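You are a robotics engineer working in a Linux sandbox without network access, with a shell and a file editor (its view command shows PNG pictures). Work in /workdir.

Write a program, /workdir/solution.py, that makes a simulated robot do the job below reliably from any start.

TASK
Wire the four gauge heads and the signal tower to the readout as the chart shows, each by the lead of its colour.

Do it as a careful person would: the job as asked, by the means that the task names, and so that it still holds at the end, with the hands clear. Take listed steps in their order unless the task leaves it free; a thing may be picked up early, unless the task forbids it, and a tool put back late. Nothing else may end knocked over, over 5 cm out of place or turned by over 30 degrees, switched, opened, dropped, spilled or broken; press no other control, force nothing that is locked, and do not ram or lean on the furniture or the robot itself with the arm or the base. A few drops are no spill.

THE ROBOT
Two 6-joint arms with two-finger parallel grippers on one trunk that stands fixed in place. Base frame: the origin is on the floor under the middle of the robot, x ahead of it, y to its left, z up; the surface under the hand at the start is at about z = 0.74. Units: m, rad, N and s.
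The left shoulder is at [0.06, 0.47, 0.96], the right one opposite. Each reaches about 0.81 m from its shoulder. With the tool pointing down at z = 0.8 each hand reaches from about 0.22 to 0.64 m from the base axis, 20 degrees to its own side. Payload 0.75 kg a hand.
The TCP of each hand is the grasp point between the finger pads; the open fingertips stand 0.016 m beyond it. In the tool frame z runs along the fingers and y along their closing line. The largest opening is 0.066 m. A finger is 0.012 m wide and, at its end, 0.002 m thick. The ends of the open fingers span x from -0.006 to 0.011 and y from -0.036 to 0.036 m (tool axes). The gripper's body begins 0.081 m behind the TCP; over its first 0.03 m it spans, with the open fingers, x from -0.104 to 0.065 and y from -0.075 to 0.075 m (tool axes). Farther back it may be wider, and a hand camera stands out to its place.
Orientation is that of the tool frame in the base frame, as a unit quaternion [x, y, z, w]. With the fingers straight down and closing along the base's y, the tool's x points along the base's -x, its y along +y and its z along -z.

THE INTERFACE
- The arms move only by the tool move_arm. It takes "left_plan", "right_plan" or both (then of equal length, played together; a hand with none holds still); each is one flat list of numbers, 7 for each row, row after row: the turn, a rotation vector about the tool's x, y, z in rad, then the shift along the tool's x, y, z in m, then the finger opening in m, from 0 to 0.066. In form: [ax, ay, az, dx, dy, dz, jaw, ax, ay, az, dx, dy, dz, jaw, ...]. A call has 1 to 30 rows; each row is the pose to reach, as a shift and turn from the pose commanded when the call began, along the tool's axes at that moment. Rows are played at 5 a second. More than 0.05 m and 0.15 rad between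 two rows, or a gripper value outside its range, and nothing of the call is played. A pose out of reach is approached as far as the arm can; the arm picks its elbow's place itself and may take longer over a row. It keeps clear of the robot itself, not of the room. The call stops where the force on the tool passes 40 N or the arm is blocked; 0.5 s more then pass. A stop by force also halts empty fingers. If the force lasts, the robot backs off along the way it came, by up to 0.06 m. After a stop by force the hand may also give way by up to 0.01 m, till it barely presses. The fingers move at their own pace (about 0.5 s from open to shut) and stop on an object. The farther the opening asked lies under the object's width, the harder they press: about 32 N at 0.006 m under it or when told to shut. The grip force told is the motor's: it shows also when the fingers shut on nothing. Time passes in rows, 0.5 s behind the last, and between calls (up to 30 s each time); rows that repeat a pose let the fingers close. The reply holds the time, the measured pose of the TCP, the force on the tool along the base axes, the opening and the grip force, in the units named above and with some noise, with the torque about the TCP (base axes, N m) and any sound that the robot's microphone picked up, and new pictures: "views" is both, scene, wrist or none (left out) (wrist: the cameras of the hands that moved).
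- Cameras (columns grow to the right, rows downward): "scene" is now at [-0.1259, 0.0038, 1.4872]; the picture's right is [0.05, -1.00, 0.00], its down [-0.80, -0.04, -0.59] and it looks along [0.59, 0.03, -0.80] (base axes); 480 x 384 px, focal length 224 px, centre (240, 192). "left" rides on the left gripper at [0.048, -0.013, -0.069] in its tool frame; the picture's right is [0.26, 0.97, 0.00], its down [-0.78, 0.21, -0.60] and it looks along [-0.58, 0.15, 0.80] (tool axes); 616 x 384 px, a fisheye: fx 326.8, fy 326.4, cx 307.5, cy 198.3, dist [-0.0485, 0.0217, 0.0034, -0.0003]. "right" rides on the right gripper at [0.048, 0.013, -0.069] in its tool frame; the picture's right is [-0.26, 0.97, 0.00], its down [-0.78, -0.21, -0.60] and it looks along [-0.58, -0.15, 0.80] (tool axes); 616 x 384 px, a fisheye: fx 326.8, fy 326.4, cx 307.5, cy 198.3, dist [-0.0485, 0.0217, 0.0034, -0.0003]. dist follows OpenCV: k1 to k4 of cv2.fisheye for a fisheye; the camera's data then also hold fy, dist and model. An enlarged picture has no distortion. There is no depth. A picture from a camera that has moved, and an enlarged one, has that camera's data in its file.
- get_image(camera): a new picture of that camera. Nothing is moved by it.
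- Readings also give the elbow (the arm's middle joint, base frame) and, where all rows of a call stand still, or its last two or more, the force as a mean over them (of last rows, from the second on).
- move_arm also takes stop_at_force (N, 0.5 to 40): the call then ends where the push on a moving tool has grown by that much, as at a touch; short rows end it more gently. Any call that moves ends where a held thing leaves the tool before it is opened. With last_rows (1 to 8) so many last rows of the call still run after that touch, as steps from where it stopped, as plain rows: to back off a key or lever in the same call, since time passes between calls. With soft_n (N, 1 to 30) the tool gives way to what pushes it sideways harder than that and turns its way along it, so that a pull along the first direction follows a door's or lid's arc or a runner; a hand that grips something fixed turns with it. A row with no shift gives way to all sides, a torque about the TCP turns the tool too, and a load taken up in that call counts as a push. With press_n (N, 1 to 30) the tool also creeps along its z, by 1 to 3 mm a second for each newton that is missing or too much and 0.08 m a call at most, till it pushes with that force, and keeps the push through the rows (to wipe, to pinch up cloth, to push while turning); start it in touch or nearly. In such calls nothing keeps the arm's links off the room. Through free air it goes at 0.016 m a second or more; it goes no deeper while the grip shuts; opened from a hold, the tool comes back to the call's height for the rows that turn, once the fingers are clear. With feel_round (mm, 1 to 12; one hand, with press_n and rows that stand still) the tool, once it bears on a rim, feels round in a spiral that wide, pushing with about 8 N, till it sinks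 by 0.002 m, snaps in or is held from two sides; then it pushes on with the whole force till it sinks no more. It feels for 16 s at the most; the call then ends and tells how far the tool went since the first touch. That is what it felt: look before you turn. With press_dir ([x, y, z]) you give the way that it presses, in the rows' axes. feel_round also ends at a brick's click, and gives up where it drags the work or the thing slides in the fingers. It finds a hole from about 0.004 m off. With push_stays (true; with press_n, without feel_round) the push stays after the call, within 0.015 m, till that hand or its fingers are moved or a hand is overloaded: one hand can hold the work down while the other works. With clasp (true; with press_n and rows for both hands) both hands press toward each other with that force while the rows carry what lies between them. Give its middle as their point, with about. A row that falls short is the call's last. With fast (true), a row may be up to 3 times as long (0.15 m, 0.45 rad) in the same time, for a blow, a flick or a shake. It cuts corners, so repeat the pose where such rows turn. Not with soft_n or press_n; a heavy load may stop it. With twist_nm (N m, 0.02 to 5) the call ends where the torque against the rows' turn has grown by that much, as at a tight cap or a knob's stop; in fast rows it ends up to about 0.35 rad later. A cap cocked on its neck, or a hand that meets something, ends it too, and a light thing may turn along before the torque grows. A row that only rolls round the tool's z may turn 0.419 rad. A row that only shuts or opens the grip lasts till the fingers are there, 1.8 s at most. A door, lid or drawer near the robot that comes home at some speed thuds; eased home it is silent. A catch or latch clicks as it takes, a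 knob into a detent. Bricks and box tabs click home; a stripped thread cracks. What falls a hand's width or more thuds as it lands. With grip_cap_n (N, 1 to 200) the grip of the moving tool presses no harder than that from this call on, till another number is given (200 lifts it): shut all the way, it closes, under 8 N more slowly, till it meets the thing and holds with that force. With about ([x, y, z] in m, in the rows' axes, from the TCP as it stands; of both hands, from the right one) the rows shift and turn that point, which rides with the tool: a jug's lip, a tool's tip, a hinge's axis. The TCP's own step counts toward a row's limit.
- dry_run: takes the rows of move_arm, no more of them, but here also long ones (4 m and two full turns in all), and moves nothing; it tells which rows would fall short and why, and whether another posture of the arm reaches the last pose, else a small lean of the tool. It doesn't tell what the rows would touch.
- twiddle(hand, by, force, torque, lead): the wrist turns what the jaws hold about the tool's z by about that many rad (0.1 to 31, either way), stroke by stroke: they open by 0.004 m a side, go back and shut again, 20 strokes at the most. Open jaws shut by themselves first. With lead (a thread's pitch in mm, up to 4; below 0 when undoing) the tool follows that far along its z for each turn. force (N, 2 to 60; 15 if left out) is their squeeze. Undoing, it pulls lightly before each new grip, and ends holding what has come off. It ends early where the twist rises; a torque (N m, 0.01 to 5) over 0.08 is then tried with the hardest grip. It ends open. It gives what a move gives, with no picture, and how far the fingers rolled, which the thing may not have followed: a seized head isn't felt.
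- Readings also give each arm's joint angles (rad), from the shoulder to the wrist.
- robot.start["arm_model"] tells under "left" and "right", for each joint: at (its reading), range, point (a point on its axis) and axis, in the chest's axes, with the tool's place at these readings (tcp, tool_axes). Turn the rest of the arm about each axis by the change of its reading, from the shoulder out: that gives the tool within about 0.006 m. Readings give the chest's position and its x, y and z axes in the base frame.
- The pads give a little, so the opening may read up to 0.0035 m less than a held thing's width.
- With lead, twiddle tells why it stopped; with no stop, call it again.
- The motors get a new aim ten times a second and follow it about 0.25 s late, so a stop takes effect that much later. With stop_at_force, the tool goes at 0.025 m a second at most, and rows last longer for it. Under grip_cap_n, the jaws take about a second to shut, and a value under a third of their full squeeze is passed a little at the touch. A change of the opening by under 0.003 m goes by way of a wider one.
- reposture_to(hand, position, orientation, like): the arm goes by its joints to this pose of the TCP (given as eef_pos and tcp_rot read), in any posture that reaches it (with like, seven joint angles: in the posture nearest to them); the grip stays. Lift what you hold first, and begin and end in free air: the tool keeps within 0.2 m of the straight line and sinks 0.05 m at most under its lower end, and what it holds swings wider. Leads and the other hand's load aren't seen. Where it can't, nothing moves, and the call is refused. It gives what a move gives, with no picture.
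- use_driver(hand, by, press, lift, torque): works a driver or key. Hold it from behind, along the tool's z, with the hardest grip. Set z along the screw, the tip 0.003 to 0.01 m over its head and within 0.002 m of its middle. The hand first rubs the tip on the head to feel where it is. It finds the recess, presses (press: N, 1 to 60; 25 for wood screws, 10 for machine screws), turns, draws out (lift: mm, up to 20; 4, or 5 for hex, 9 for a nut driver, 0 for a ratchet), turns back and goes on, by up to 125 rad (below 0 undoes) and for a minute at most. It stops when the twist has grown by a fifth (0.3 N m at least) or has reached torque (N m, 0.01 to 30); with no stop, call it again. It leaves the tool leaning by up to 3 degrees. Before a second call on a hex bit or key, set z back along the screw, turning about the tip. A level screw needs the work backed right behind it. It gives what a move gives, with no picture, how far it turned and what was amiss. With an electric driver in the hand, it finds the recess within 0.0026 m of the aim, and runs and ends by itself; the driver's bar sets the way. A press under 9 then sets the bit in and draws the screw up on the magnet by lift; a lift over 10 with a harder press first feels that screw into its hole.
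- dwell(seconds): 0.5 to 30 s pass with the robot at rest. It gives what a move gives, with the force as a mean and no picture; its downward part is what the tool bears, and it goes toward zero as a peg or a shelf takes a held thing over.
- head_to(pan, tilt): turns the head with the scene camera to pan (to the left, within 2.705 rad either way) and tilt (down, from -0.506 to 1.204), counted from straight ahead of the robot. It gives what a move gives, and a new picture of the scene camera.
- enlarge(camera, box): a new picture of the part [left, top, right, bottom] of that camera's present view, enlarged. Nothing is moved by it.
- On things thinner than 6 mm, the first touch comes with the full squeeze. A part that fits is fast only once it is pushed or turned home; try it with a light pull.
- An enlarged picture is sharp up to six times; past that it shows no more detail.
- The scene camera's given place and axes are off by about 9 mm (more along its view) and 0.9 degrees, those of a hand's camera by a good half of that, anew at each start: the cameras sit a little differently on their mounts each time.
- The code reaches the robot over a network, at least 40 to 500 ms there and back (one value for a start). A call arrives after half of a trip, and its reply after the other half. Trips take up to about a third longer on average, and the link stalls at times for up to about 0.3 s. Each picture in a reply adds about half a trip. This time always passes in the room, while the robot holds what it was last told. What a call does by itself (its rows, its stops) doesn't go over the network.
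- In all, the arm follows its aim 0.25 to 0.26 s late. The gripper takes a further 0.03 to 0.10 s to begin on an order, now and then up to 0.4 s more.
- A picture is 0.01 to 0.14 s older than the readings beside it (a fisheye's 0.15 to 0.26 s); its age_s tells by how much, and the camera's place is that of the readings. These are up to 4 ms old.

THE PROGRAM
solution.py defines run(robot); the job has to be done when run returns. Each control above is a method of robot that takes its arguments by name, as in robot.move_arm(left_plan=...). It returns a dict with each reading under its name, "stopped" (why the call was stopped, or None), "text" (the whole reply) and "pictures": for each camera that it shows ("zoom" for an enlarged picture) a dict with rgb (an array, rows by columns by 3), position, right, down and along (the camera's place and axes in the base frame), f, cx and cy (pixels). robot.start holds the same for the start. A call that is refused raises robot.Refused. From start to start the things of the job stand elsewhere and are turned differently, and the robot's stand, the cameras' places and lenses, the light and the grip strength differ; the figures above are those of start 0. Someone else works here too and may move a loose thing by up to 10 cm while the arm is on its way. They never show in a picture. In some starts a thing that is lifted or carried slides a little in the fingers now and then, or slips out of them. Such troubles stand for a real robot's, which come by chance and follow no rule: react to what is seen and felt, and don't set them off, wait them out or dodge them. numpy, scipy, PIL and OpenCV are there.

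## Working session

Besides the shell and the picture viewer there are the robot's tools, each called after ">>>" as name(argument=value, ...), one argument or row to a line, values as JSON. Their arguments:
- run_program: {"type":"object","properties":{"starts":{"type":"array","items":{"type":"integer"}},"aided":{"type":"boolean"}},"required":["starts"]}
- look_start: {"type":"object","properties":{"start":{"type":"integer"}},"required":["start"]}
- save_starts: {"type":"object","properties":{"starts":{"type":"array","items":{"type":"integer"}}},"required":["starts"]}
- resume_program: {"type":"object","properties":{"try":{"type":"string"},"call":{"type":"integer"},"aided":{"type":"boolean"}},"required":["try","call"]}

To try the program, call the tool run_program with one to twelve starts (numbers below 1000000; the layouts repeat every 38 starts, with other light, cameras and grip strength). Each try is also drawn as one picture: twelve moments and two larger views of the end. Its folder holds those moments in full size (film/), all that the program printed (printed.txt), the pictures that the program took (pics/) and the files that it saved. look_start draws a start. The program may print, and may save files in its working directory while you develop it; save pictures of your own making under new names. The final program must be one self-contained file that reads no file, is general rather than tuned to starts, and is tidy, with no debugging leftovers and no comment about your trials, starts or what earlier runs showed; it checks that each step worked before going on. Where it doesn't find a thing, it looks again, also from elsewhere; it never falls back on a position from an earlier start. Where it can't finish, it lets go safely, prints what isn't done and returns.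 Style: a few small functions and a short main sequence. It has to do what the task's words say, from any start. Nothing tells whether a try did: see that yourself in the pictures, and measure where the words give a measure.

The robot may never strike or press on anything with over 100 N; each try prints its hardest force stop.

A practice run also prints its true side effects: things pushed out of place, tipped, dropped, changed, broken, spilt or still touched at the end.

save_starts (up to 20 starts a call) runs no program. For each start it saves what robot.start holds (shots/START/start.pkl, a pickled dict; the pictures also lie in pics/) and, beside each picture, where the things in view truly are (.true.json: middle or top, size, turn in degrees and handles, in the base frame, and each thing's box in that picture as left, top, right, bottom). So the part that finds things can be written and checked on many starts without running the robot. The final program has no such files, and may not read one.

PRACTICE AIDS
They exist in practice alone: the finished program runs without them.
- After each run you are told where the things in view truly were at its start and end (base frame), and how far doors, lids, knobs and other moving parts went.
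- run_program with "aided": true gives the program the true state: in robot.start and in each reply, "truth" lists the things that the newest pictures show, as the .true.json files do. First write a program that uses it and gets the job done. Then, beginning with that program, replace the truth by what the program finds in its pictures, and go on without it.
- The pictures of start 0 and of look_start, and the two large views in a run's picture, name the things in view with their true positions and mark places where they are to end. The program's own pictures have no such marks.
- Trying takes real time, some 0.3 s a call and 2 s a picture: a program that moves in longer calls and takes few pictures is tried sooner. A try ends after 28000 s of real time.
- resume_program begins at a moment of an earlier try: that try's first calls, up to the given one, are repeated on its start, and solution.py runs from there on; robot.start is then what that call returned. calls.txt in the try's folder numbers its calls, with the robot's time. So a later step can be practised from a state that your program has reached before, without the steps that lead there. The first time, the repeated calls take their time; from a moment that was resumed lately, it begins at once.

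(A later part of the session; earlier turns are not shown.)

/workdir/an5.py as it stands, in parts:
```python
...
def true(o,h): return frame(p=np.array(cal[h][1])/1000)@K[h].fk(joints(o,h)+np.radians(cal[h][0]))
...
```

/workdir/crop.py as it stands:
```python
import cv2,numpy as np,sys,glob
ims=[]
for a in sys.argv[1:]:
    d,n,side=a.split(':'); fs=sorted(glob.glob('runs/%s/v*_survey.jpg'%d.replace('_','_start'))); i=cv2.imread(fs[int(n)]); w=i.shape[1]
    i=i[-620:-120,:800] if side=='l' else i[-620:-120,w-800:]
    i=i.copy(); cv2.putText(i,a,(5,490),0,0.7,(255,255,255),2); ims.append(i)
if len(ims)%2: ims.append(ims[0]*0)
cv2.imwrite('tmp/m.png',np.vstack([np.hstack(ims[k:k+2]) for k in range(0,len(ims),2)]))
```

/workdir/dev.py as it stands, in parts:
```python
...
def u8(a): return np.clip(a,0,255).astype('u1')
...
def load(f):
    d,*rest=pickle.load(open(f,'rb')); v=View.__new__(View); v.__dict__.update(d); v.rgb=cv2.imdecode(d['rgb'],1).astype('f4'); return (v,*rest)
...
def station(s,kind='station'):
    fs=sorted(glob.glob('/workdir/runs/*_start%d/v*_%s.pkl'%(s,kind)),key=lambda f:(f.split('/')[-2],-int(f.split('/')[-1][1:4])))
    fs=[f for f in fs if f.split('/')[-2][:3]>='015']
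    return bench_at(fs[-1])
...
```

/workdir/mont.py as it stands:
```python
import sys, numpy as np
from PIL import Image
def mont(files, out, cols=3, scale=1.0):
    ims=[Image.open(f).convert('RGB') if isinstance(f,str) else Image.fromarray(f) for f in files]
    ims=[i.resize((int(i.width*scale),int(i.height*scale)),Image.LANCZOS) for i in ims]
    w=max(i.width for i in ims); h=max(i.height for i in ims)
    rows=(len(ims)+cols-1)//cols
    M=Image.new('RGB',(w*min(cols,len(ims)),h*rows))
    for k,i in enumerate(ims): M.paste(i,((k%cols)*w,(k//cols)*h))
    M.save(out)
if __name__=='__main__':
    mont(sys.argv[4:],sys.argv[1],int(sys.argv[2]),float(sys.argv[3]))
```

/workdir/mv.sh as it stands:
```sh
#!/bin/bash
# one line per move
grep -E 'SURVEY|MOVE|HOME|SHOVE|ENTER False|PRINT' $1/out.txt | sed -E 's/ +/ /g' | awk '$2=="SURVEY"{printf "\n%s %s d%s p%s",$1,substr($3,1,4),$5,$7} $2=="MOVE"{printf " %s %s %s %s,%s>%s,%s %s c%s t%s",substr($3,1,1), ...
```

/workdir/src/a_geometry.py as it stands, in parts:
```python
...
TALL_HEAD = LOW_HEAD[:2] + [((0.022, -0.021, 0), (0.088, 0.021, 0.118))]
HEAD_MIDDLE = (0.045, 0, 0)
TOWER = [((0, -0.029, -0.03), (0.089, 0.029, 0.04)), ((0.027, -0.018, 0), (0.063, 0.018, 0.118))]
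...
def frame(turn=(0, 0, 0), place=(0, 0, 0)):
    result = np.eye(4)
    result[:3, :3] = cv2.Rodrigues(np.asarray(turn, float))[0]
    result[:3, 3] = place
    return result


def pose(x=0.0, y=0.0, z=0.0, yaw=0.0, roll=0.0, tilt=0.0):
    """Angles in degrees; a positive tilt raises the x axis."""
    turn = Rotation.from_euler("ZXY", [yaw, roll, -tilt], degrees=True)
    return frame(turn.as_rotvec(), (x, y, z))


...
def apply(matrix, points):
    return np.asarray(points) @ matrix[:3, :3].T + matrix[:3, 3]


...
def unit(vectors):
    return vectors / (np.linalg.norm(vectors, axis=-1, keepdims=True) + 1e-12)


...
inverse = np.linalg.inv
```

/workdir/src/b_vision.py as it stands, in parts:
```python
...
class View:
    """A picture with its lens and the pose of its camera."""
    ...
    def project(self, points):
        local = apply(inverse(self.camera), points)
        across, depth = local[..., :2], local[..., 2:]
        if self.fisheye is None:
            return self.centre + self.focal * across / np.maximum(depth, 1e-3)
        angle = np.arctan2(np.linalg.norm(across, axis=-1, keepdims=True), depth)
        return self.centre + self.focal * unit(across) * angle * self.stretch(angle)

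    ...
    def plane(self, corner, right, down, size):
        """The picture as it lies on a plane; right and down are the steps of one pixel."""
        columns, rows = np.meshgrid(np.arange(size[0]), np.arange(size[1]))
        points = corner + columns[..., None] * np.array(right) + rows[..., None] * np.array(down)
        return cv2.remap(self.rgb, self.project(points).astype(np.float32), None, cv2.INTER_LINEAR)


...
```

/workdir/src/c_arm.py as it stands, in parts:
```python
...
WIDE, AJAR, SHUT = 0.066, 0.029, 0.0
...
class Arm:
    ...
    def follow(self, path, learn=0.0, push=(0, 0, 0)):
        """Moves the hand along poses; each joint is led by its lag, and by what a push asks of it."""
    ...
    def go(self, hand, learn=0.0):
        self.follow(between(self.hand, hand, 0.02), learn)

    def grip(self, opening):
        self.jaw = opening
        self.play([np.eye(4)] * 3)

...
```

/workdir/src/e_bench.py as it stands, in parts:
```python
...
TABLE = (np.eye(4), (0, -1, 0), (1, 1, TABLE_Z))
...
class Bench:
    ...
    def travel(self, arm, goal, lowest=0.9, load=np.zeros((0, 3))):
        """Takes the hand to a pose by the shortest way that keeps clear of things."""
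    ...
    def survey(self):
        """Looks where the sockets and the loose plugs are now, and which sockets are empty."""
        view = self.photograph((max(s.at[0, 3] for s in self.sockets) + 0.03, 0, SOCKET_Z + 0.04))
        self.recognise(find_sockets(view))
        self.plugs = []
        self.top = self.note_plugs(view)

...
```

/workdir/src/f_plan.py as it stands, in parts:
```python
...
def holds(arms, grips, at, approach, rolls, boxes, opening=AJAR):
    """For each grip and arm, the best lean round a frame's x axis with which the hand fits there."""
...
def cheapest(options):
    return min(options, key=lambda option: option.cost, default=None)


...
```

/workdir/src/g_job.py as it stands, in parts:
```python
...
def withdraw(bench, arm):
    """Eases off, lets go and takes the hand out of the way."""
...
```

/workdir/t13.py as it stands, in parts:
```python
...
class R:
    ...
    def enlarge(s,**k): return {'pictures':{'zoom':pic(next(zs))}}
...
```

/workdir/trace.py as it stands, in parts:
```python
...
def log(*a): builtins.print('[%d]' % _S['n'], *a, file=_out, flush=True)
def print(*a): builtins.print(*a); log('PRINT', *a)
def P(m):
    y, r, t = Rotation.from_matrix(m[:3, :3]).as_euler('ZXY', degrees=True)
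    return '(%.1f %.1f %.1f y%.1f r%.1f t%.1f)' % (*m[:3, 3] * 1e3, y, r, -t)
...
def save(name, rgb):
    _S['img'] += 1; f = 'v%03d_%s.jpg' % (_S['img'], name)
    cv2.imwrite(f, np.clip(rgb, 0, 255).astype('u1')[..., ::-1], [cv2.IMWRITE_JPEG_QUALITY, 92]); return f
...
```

View /workdir/tmp/m.png

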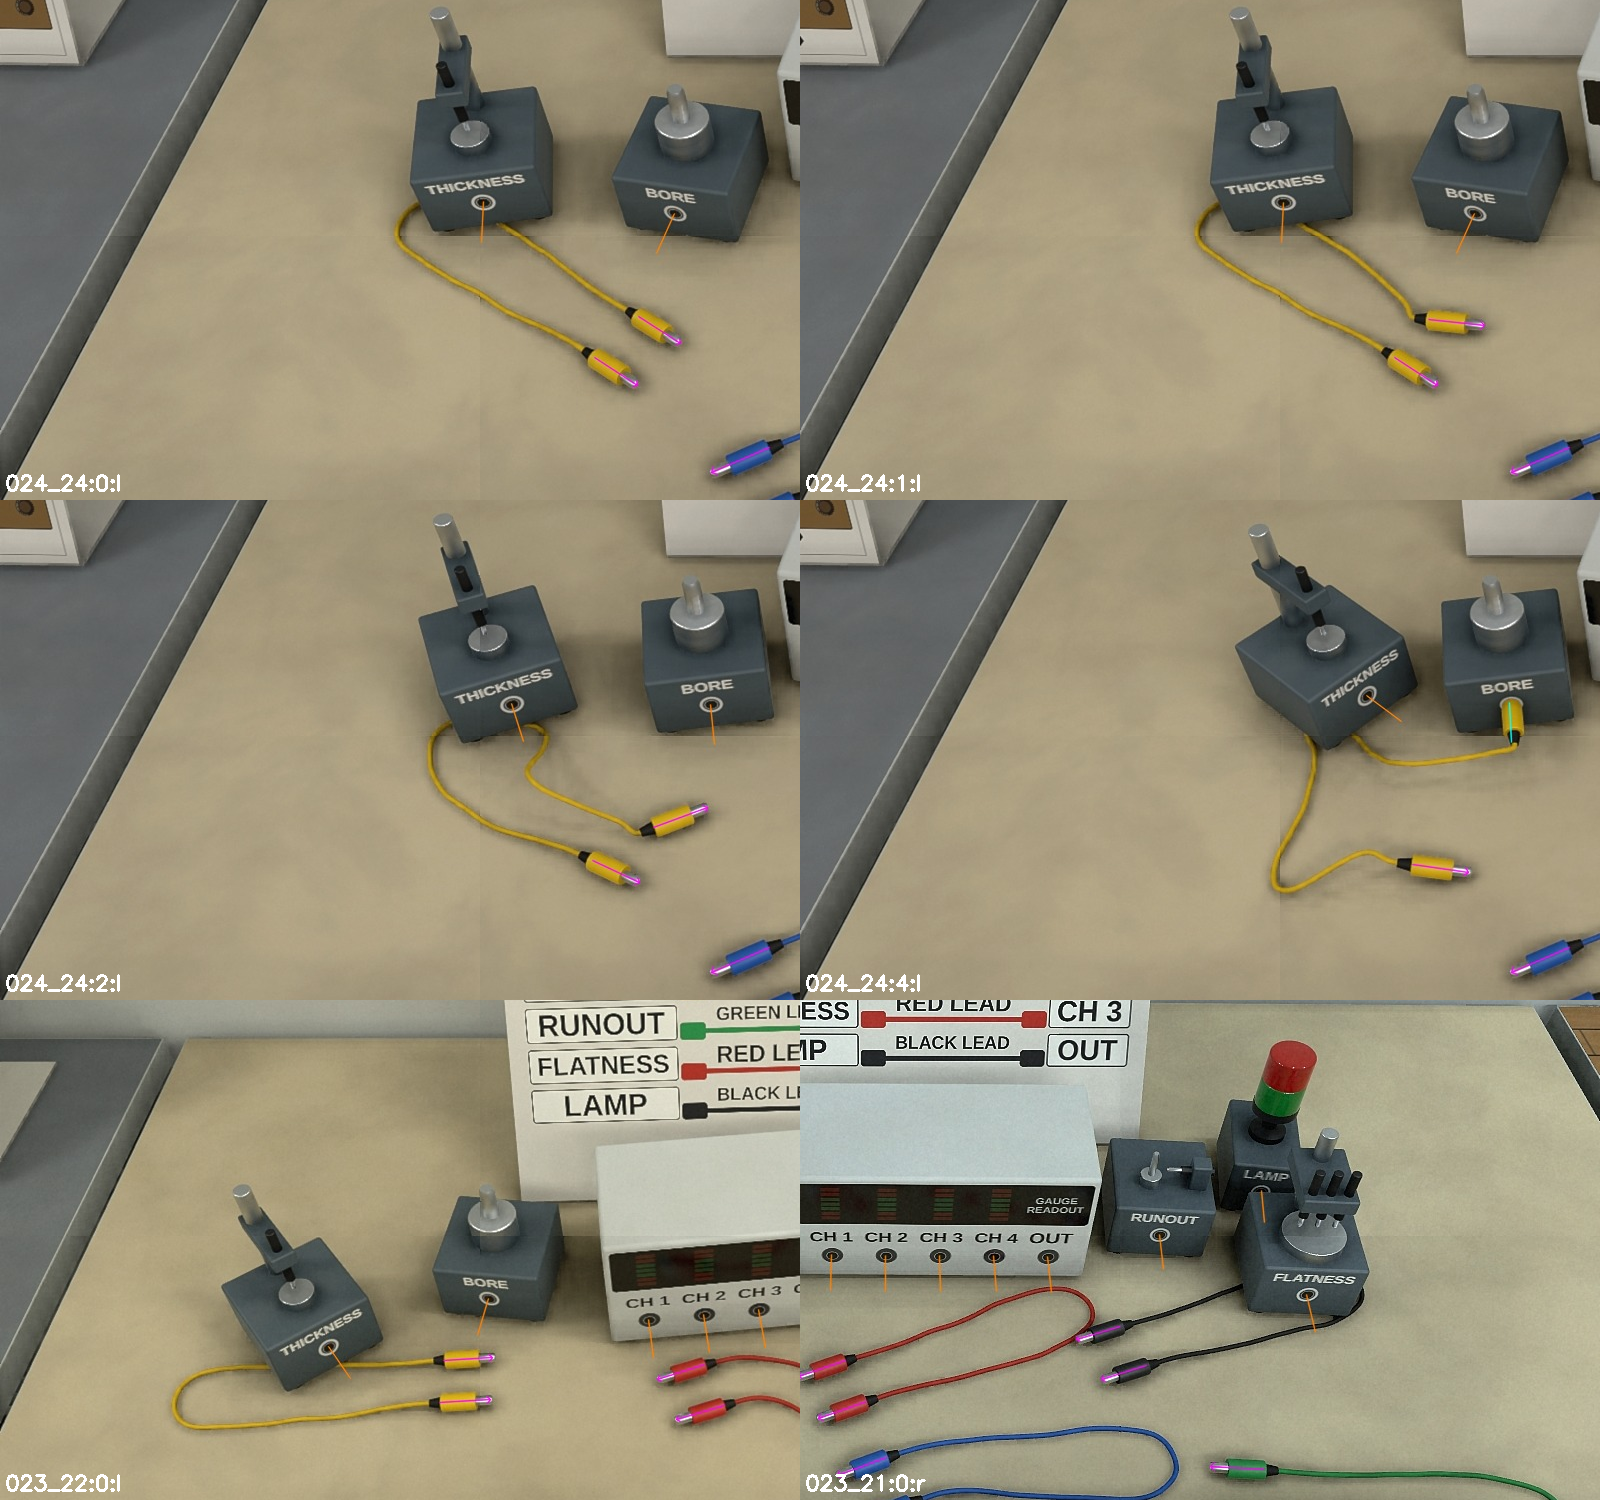

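```bash
cd /workdir; for s in 8 19 21; do ./mv.sh runs/023_start$s | cut -c1-150; done; python3 crop.py 023_8:0:l 023_8:-1:l 023_19:0:l 023_19:-1:l 023_21:6:r 023_21:-1:r
```

```text
[64] v003 d0 p10 shove blue !the left arm fell short (stopped in row 3 (left hand): the f
[94] v004 d0 p10 shove red !the right arm fell short (stopped in row 3 (right hand): the
[109] v005 d0 p10 shove red !the right arm fell short (stopped in row 21 (right hand): th
[122] v006 d0 p10 shove red !the right arm fell short (stopped in row 3 (right hand): the
[150] v007 d0 p10 shove black
[178] v008 d0 p10 shove red
[209] v009 d0 p10 r black connect 396,-292>540,-172 r0.0 c2.1 t0.00 True/1
[240] v017 d1 p9 r black connect 459,-298>616,-401 r48.0 c3.1 t0.01 True/1
[271] v027 d2 p8 r green connect 359,-248>494,-279 r-8.0 c0.6 t0.00 !the socket for the green plug is not where it was.
[301] v035 d2 p8 r green connect 319,-247>540,-126 r0.0 c2.0 t0.00 miss miss miss miss miss True/1
[367] v063 d3 p7 r green connect 407,-271>494,-279 r-8.0 c2.6 t0.06 True/1
[398] v071 d4 p6 r red connect 435,33>541,-80 r0.0 c0.7 t0.01 True/1
[429] v079 d5 p5 r red connect 478,24>431,-381 r0.0 c2.2 t0.01 True/5
[464] v087 d6 p4 l yellow connect 412,95>541,11 r-8.0 c0.7 t0.00 True/1
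[495] v095 d7 p3 l yellow connect 463,129>505,115 r0.0 c1.2 t0.08 miss miss miss miss miss miss !the yellow plug did not find its socket.
[562] v123 d7 p3 l yellow tug 426,140>356,146 r0.0 c3.9 t0.18
[584] v124 d7 p3 l yellow connect 401,147>505,115 r0.0 c2.0 t0.00 True/2
[616] v132 d8 p2 r blue connect 317,3>541,-34 r0.0 c0.9 t0.00 miss miss miss miss miss True/2
[683] v160 d9 p1 l blue connect 284,15>664,229 r-16.0 c2.2 t0.03 True/2
[715] v168 d10 p0

[66] v003 d0 p10 shove red !the right arm fell short (stopped in row 3 (right hand): the
[96] v004 d0 p10 shove black
[120] v005 d0 p10 shove red
[153] v007 d0 p10 shove red
[179] v008 d0 p10 shove red
[210] v009 d0 p10 shove red
[237] v010 d0 p10 shove red
[269] v011 d0 p10 shove red
[297] v012 d0 p10 r black connect 439,-164>491,-87 r0.0 c0.6 t0.00 True/1
[328] v020 d1 p9 r black connect 482,-157>645,-328 r48.0 c3.8 t0.00 !the black plug is held too near its pin.
[358] v028 d1 p9 r black connect 494,-160>645,-328 r48.0 c6.0 t0.00 False/7 !the black plug did not click.
[398] v038 d1 p9 r black hand_over 505,-166>400,-270 r0.0 c11.7 t0.24
[422] v043 d1 p9 r black tug 426,-288>366,-323 r0.0 c7.6 t0.27 !the fingers missed the black cable.
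[442] v044 d1 p9 r black connect 444,-218>654,-327 r48.0 c9.1 t0.24 True/1
[473] v055 d2 p8 r green connect 346,-198>493,-41 r0.0 c0.9 t0.00 True/3
[506] v063 d3 p7 r green connect 279,-193>530,-199 r8.0 c1.9 t0.02 True/1
[537] v071 d4 p6 l red connect 385,112>494,4 r0.0 c0.8 t0.02 miss True/1
[575] v083 d5 p5 r red connect 430,112>470,-296 r0.0 c3.0 t0.07 !something holds the red plug back.
[605] v091 d5 p5 r red connect 423,81>470,-296 r0.0 c5.9 t0.15 !the red plug is not where it was.
[619] v093 d5 p5 l red hand_over 423,81>370,60 r0.0 c7.0 t0.15
[643] v098 d5 p5 r red connect 377,65>470,-296 r0.0 c4.3 t0.01 False/7 !the red plug did not click.
[683] v106 d5 p5 r red hand_over 380,57>370,-270 r0.0 c6.1 t0.02
[707] v110 d5 p5 r red tug 344,-246>309,-210 r0.0 c4.8 t0.17
[730] v111 d5 p5 l yellow connect 392,246>496,96 r0.0 c0.8 t0.01 !the socket for the yellow plug is not where it was.
[760] v119 d5 p5 l yellow hand_over 389,238>400,90 r0.0 c3.6 t0.00
[784] v123 d5 p5 l yellow connect 403,90>496,96 r0.0 c1.9 t0.00 True/1
[815] v131 d6 p4 l yellow connect 435,224>478,217 r0.0 c6.0 t0.24 !the fingers do not hold the yellow plug.
[838] v134 d6 p4 l yellow tug 462,276>420,355 r0.0 c7.1 t0.19
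[858] v135 d6 p4 l yellow connect 440,270>478,217 r0.0 c7.8 t0.42 !the socket for the yellow plug is not where it was.
[888] v144 d6 p4 l yellow hand_over 420,252>370,210 r0.0 c8.8 t0.30 !the left hand did not arrive.
[913] v148 d6 p4 l blue connect 339,113>495,50 r0.0 c0.7 t0.00 True/1
[944] v156 d7 p3 l blue connect 295,118>483,307 r0.0 c2.3 t0.02 miss miss True/2
[990] v172 d8 p2 r red connect 383,-226>470,-296 r0.0 c4.7 t0.03 True/1
[1021] v180 d9 p1 l yellow connect 413,233>478,217 r0.0 c12.0 t0.55 !the socket for the yellow plug is not where it was.
[1051] v188 d9 p1 l yellow hand_over 410,228>370,270 r0.0 c11.9 t0.41
[1075] v192 d9 p1 l yellow connect 364,267>478,217 r0.0 c4.6 t0.00 True/1

[68] v005 d0 p10 shove black
[94] v006 d0 p10 shove red !a head in the way does not give.
[121] v007 d0 p10 shove red
[141] v008 d0 p10 shove red
[171] v009 d0 p10 r black connect 410,-181>626,-342 r40.0 c2.9 t0.00 !the right hand did not arrive.
[194] v013 d0 p10 r black connect 424,-185>520,-139 r0.0 c4.3 t0.01 !the black plug is held too near its pin.
[222] v021 d0 p10 l yellow connect 427,145>487,182 r0.0 c0.4 t0.01 True/1
[251] v029 d1 p9 l yellow connect 384,136>522,45 r0.0 c1.4 t0.01 True/2
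[281] v037 d2 p8 r blue connect 323,23>521,0 r0.0 c0.8 t0.00 False/1 !the blue plug did not click.
[312] v045 d2 p8 r blue connect 283,6>521,0 r0.0 c2.6 t0.01 False/1 !the blue plug did not click.
[343] v053 d2 p8 r blue hand_over 330,25>370,120 r0.0 c3.3 t0.00
[365] v057 d2 p8 l blue connect 371,115>457,301 r0.0 c1.4 t0.00 !out of the left arm's reach.
[390] v061 d2 p8 l blue connect 375,110>457,301 r0.0 c4.2 t0.00 True/3
[421] v069 d3 p6 l blue connect 265,6>521,0 r0.0 c4.0 t0.04 False/3 !the blue plug did not click.
[456] v077 d3 p7 l blue connect 274,0>536,8 r0.0 c4.8 t0.01 True/2
[486] v085 d4 p6 r green connect 326,-259>527,-83 r0.0 c1.1 t0.00 True/2
[516] v093 d5 p5 r green connect 248,-262>546,-237 r-8.0 c2.4 t0.05 True/1
[545] v101 d6 p2 r red connect 374,41>532,-37 r0.0 c2.4 t0.14 True/1
[574] v109 d7 p2 r red connect 415,57>440,-322 r0.0 c4.5 t0.25 !the socket for the red plug is not where it was.
[605] v117 d7 p2 r red connect 430,47>462,-287 r0.0 c3.6 t0.06 miss miss miss miss miss True/3
[678] v148 d8 p0 r black connect 485,-230>523,-128 r0.0 c4.8 t0.05 !the black plug is not where it was.
[704] v150 d8 p0 r black hand_over 459,-177>400,-120 r0.0 c5.8 t0.12 !the right hand did not arrive.
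[741] v154 d8 p1 r black hand_over 442,-196>370,-330 r-8.0 c9.2 t0.18
[777] v159 d7 p2 shove green
[798] v160 d7 p2 shove green
[818] v161 d7 p2 r black connect 478,-170>523,-128 r0.0 c10.0 t0.22 !the right hand did not arrive.
[864] v165 d7 p2 r black connect 486,-132>523,-128 r0.0 c6.5 t0.00 !the right arm fell short (stopped in row 21 (right hand): th
[907] v169 d7 p2 r black connect 507,-126>523,-128 r0.0 c6.9 t0.00 !the black plug sits badly between the fingers.
[955] v175 d7 p1 r black hand_over 484,-124>370,-120 r8.0 c6.6 t0.01 !the right hand did not arrive.
[1000] v179 d7 p2 r black connect 485,-127>524,-129 r0.0 c8.2 t0.00 !the black plug is held too near its pin.
[1050] v188 d7 p2 r black tug 453,-176>367,-200 r0.0 c5.7 t0.00
[1092] v189 d7 p3 r green hand_over 375,-386>280,-240 r0.0 c5.2 t0.02
[1114] v194 d7 p3 r green connect 280,-235>540,-240 r-24.0 c2.2 t0.04 True/1
[1145] v202 d8 p1 r black connect 369,-324>626,-342 r40.0 c9.3 t0.00 True/2
[1183] v212 d9 p0 r black tug 416,-199>328,-182 r0.0 c10.7 t0.45
[1213] v213 d9 p1 r black tug 356,-217>282,-268 r16.0 c11.2 t0.47 !the black lead is plugged in at 1 of its 2 ends.
```

View /workdir/tmp/m.png

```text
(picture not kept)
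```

```bash
cd /workdir && cp -r src src_024 && cat > t20.py <<'E'
from dev import *
tops={'blue':.89,'red':.88,'black':.888,'yellow':.854,'green':.834}
rows=[]
for s in (0,4,9,12,17,23,24):
    b,v=station(s); row=[]
    for c,z in tops.items():
        h=[h for h in b.heads if h.colour==c][0]; st=.0005
        im=u8(v.plane(apply(h.at,(.11,.06,z-.77)),-st*h.at[:3,1],-st*h.at[:3,0],(240,240))).copy()
        for x in np.arange(0,.11,.01): cv2.line(im,(116,int((.11-x)/st)),(124 if round(x*100)%5 else 134,int((.11-x)/st)),(255,0,0),1)
        cv2.line(im,(120,0),(120,240),(255,0,0),1); row.append(im)
    rows.append(np.vstack(row))
cv2.imwrite('tmp/m.png',np.hstack(rows)[...,::-1])
E
python3 t20.py; python3 - <<'E'
import json,glob
seen={}
for f in glob.glob('/workdir/shots/*/pics/*.true.json'):
    for t in json.load(open(f))['things']:
        if 'head' in t['name'] or 'tower' in t['name'] or 'readout' in t['name']: seen.setdefault(t['name'],t)
for t in seen.values(): print(t)
E
```

```text
{'name': 'runout head', 'centre': [0.53, -0.139, 0.787], 'size': [0.085, 0.09, 0.094], 'yaw': -94.0, 'tilt': 0, 'foot_top_z': [0.74, 0.834], 'box': [274, 133, 299, 161]}
{'name': 'bore head', 'centre': [0.545, 0.126, 0.797], 'size': [0.09, 0.09, 0.115], 'yaw': -64.0, 'tilt': 0, 'foot_top_z': [0.74, 0.855], 'box': [157, 161, 184, 189]}
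{'name': 'gauge readout', 'centre': [0.539, 0.015, 0.8], 'size': [0.25, 0.12, 0.12], 'yaw': -87.0, 'tilt': 0, 'foot_top_z': [0.74, 0.86], 'box': [193, 132, 250, 173]}
{'name': 'flatness head', 'centre': [0.512, -0.4, 0.81], 'size': [0.085, 0.09, 0.14], 'yaw': -93.0, 'tilt': 0, 'foot_top_z': [0.74, 0.88], 'box': [289, 146, 316, 184]}
```

View /workdir/tmp/m.png

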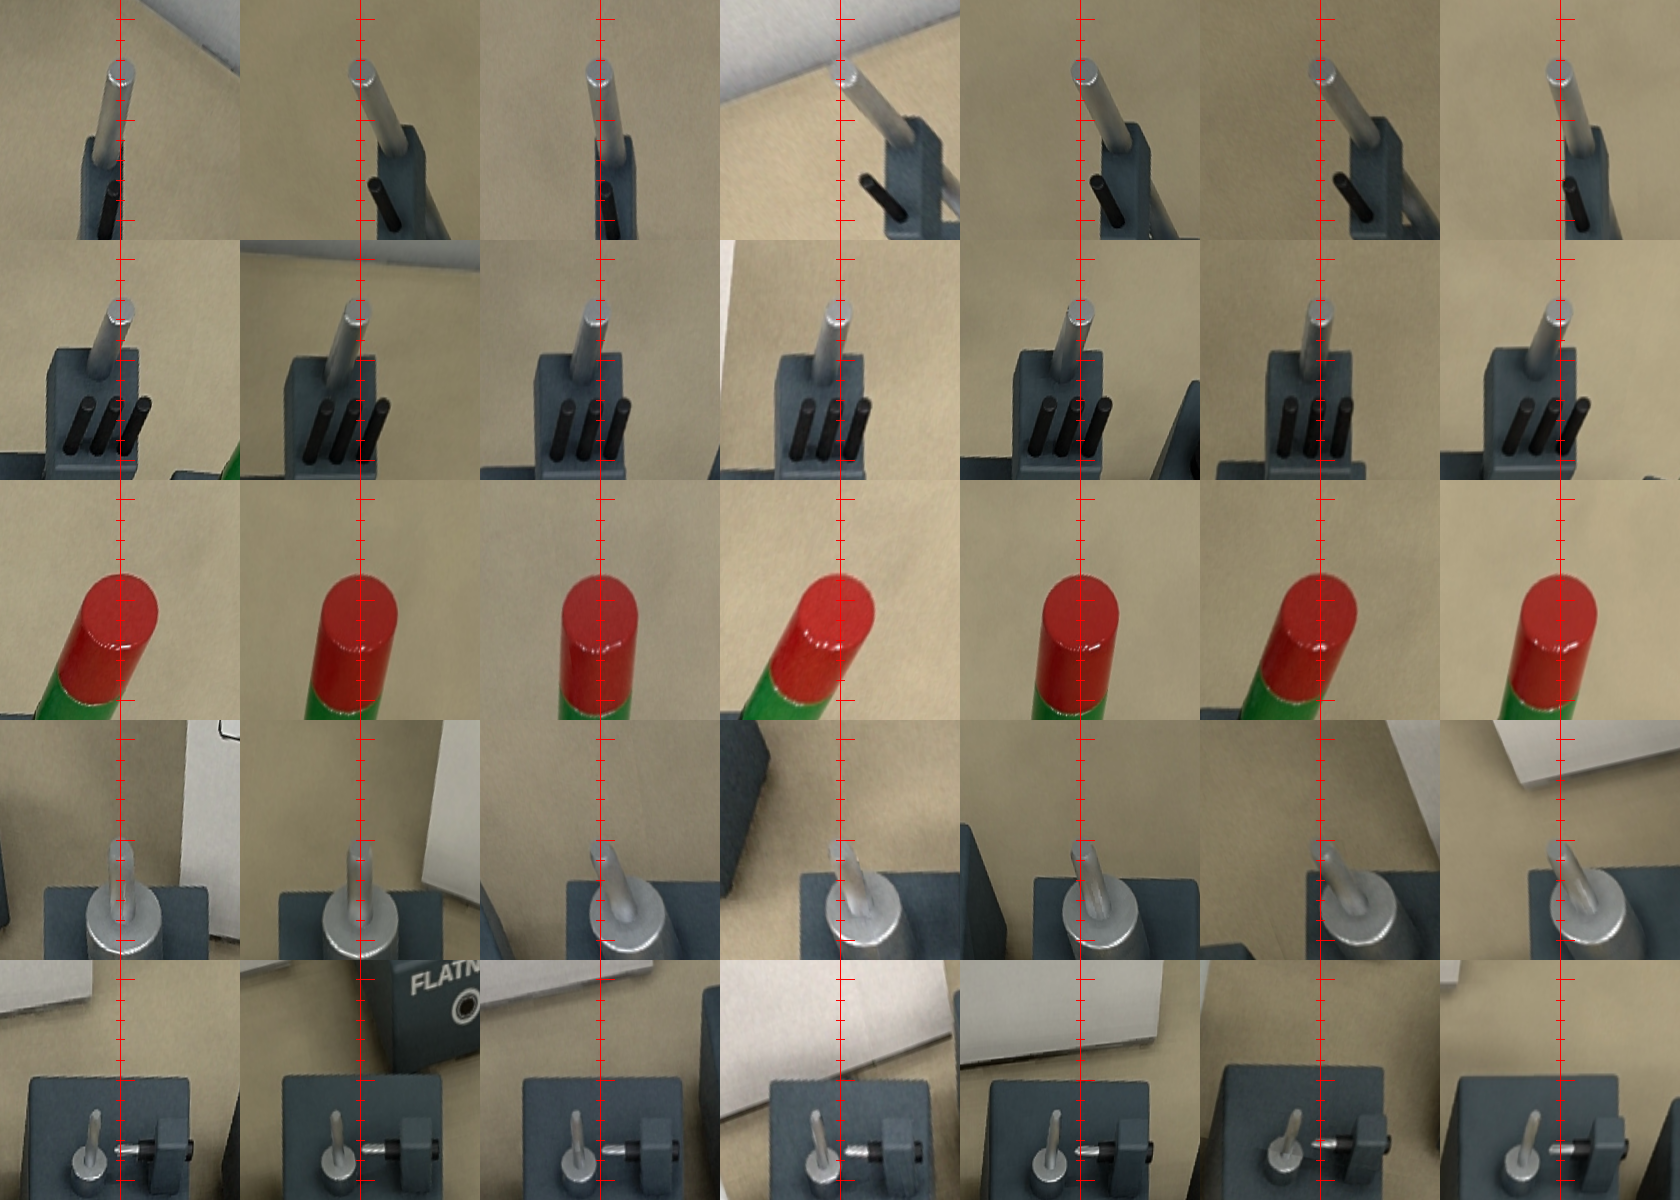

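```bash
cd /workdir && cat mkexp.py && cat > body2.py <<'E'
def handle(head):
    return pose(0.074, 0, 0.096) if head.shape == TALL_HEAD else pose(0.045, 0, 0.096 if head.shape == TOWER else 0.069)
HG=[(abs(tilt)/30+abs(spin)/400, pose(tilt=tilt) @ pose(yaw=spin) @ pose(-0.005)) for tilt in (0,12,24) for spin in (0,)]
def swing(bench, head, steps, TIP=0.15):
    hold=cheapest(h for yaw in (-40,-20,0,20,40) for h in holds(bench.arms,[(c+abs(yaw)/200,g) for c,g in HG],head.at@handle(head)@pose(yaw=yaw),[pose(),pose(0.03,0,0.04)],(0,10),[TABLE]))
    arm,hand=hold.arm,hold.at@hold.grip; arm.jaw=WIDE
    log('SWING',head.colour,P(head.at),P(hand))
    bench.travel(arm,pose(z=0.05)@hand)
    for h in (0.035,0.02,0.008): arm.go(pose(z=h)@hand,learn=0.7)
    arm.go(hand); arm.grip(SHUT); h0=arm.hand; at=head.at
    depth,half,_=head.shape[0][1]
    for (fx,fy),angle in steps:
        foot=apply(at,(depth/2+fx*(depth/2-.005),fy*(half-.005),-.03)); u=unit((foot-apply(at,HEAD_MIDDLE))*(1,1,0))
        T=lambda tip,yaw: frame((0,0,yaw),foot)@frame(np.cross((0,0,1),u)*tip)@frame(place=-foot)
        force=5 if head.shape==TOWER else 7
        arm.follow([T(t,0)@hand for t in (TIP/3,2*TIP/3,TIP)],push=force*u)
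        for _ in range(4):
            short=(T(TIP,0)@hand-arm.hand)[:3,3]@u
            if short<0.004: break
            force+=1.5; arm.follow([T(t,0)@hand for t in (TIP*.8,TIP)],push=force*u)
        shot(bench,at)
        a=np.radians(angle); n=int(abs(angle)/16)+1
        for k in range(1,n+1):
            arm.follow([T(TIP,a*(k-d)/n)@hand for d in (.66,.33,0)],push=force*frame((0,0,a*k/n))[:3,:3]@u); log('      hand',P(arm.hand))
        shot(bench,at)
        arm.follow([T(t,a)@hand for t in (TIP*.6,TIP*.3,0)],push=.6*force*frame((0,0,a))[:3,:3]@u)
        hand,at=T(0,a)@hand,T(0,a)@at
        arm.go(hand)
    log('PLANNED',P(at),'BY HAND',P(arm.hand@inverse(h0)@head.at))
    head.at=at; head.lost=True
    arm.grip(WIDE); withdraw(bench,arm); bench.survey(); log('SEEN',P(head.at),head.lost)
def shot(bench,at):
    v=View(bench.overview,bench.camera); c=v.project(apply(at,(.045,0,.02))).round()
    save('shot',bench.robot.enlarge(camera='scene',box=[c[0]-40,c[1]-32,c[0]+40,c[1]+32])['pictures']['zoom']['rgb'])
def job(bench):
    H={h.colour:h for h in bench.heads}
    swing(bench,H['blue'],[((1,-1),-40)])
    swing(bench,H['red'],[((-1,1),-20),((-1,-1),20)])
    swing(bench,H['black'],[((1,1),25),((1,-1),-25)])
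    swing(bench,H['yellow'],[((1,1),20)])
E
python3 mkexp.py runs/024_start24/v002_survey.pkl body2.py; sed -n 60,66p runs/024_start24/calls.txt | cut -c1-100
```

```text
# python3 mkexp.py runs/X/vNNN_survey.pkl body.py : solution.py for resume_program; body defines job(bench)
import sys,pickle,glob,os,base64,zlib,numpy as np
f=sys.argv[1]; st=pickle.load(open(f,'rb'))[1]; start=pickle.load(open(os.path.dirname(f)+'/start.pkl','rb'))
for p in start['pictures'].values(): p['rgb']=np.zeros_like(p['rgb'])
blob=base64.b64encode(zlib.compress(pickle.dumps((st,start)))).decode()
src=''.join(open(g).read() for g in sorted(glob.glob('src/*.py')))+open('trace.py').read()
open('solution.py','w').write(src+open(sys.argv[2]).read()+'''
def run(robot):
    import base64,zlib
    st,start=pickle.loads(zlib.decompress(base64.b64decode(%r)))
    r=Proxy(robot); r.start={**start,**robot.start,'pictures':start['pictures'],'arm_model':start['arm_model']}
    pickle.dump(r.start,open('start.pkl','wb'))
    b=Bench(r); b.camera_error=st['cam']
    S=[Socket(x[0],(PORT_RING,HEAD_RING)[x[1]-1],*x[2:]) for x in st['sockets']]
    b.ports=[s for s in S if s.ring is PORT_RING]; b.heads=[s for s in S if s.ring is HEAD_RING]; b.align_ports(b.ports)
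    for a,e,m in zip(b.arms,st['errors'],st['mounts']): a.errors,a.mount=e,m; a.jaw=max(0,min(a.opening,WIDE))
    for a in b.arms:
        o=r.reposture_to(hand=a.side,position=r.start[a.side+'_eef_pos'],orientation=r.start[a.side+'_tcp_rot'],like=r.start[a.side+'_joint angles']); a.take(o)
    try: job(b)
    except Exception as e: print('CRASH',repr(e)); log(traceback.format_exc())
    log('END t %%.0f' %% (time.time() - _S['t']), _S['last'].get('time_s'))
'''%blob)
60 90.5 s enlarge
61 91.0 s enlarge
62 91.6 s enlarge
63 92.1 s enlarge
64 104.7 s move_arm
65 106.0 s move_arm
66 106.4 s enlarge
```

>>> resume_program(
  try="024_start24",
  call=63,
)

```text
start 24: the program ran to its end; ended at 257 s after 122 calls; force stops 0; side effects: none; picture: runs/025_start24/film.png
truly, at the start (base frame, m): blue lead middle [0.361, 0.016, 0.743]; blue plug middle [0.277, 0.124, 0.747], turned -156.0 degrees; blue plug middle [0.316, 0.145, 0.747], turned 116.0 degrees; yellow lead middle [0.481, 0.348, 0.743]; yellow plug middle [0.387, 0.249, 0.747], turned -31.0 degrees; yellow plug middle [0.424, 0.224, 0.747], turned 141.0 degrees; green lead middle [0.253, -0.338, 0.742]; green plug middle [0.294, -0.208, 0.747], turned -27.0 degrees; green plug middle [0.333, -0.228, 0.747], turned -27.0 degrees; red lead middle [0.402, -0.125, 0.744]; red plug middle [0.44, 0.01, 0.748], turned 162.0 degrees; red plug middle [0.476, -0.015, 0.747], turned 150.0 degrees; black lead middle [0.426, -0.351, 0.743]; black plug middle [0.414, -0.216, 0.747], turned 167.0 degrees; black plug middle [0.458, -0.219, 0.747], turned 6.0 degrees; bore head middle [0.557, 0.211, 0.797], turned -100.0 degrees
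truly, at the end (base frame, m): blue lead middle [0.361, 0.016, 0.743]; blue plug middle [0.277, 0.124, 0.747], turned -156.0 degrees; blue plug middle [0.316, 0.145, 0.747], turned 116.0 degrees; yellow lead middle [0.481, 0.349, 0.743]; yellow plug middle [0.387, 0.249, 0.747], turned -26.0 degrees; yellow plug middle [0.424, 0.225, 0.747], turned 143.0 degrees; green lead middle [0.253, -0.338, 0.742]; green plug middle [0.294, -0.208, 0.747], turned -27.0 degrees; green plug middle [0.333, -0.228, 0.747], turned -27.0 degrees; red lead middle [0.402, -0.125, 0.744]; red plug middle [0.44, 0.01, 0.748], turned 162.0 degrees; red plug middle [0.476, -0.015, 0.747], turned 150.0 degrees; black lead middle [0.426, -0.351, 0.743]; black plug middle [0.414, -0.216, 0.747], turned 167.0 degrees; black plug middle [0.458, -0.219, 0.747], turned 6.0 degrees; signal tower middle [0.561, -0.409, 0.814], turned -108.0 degrees
```

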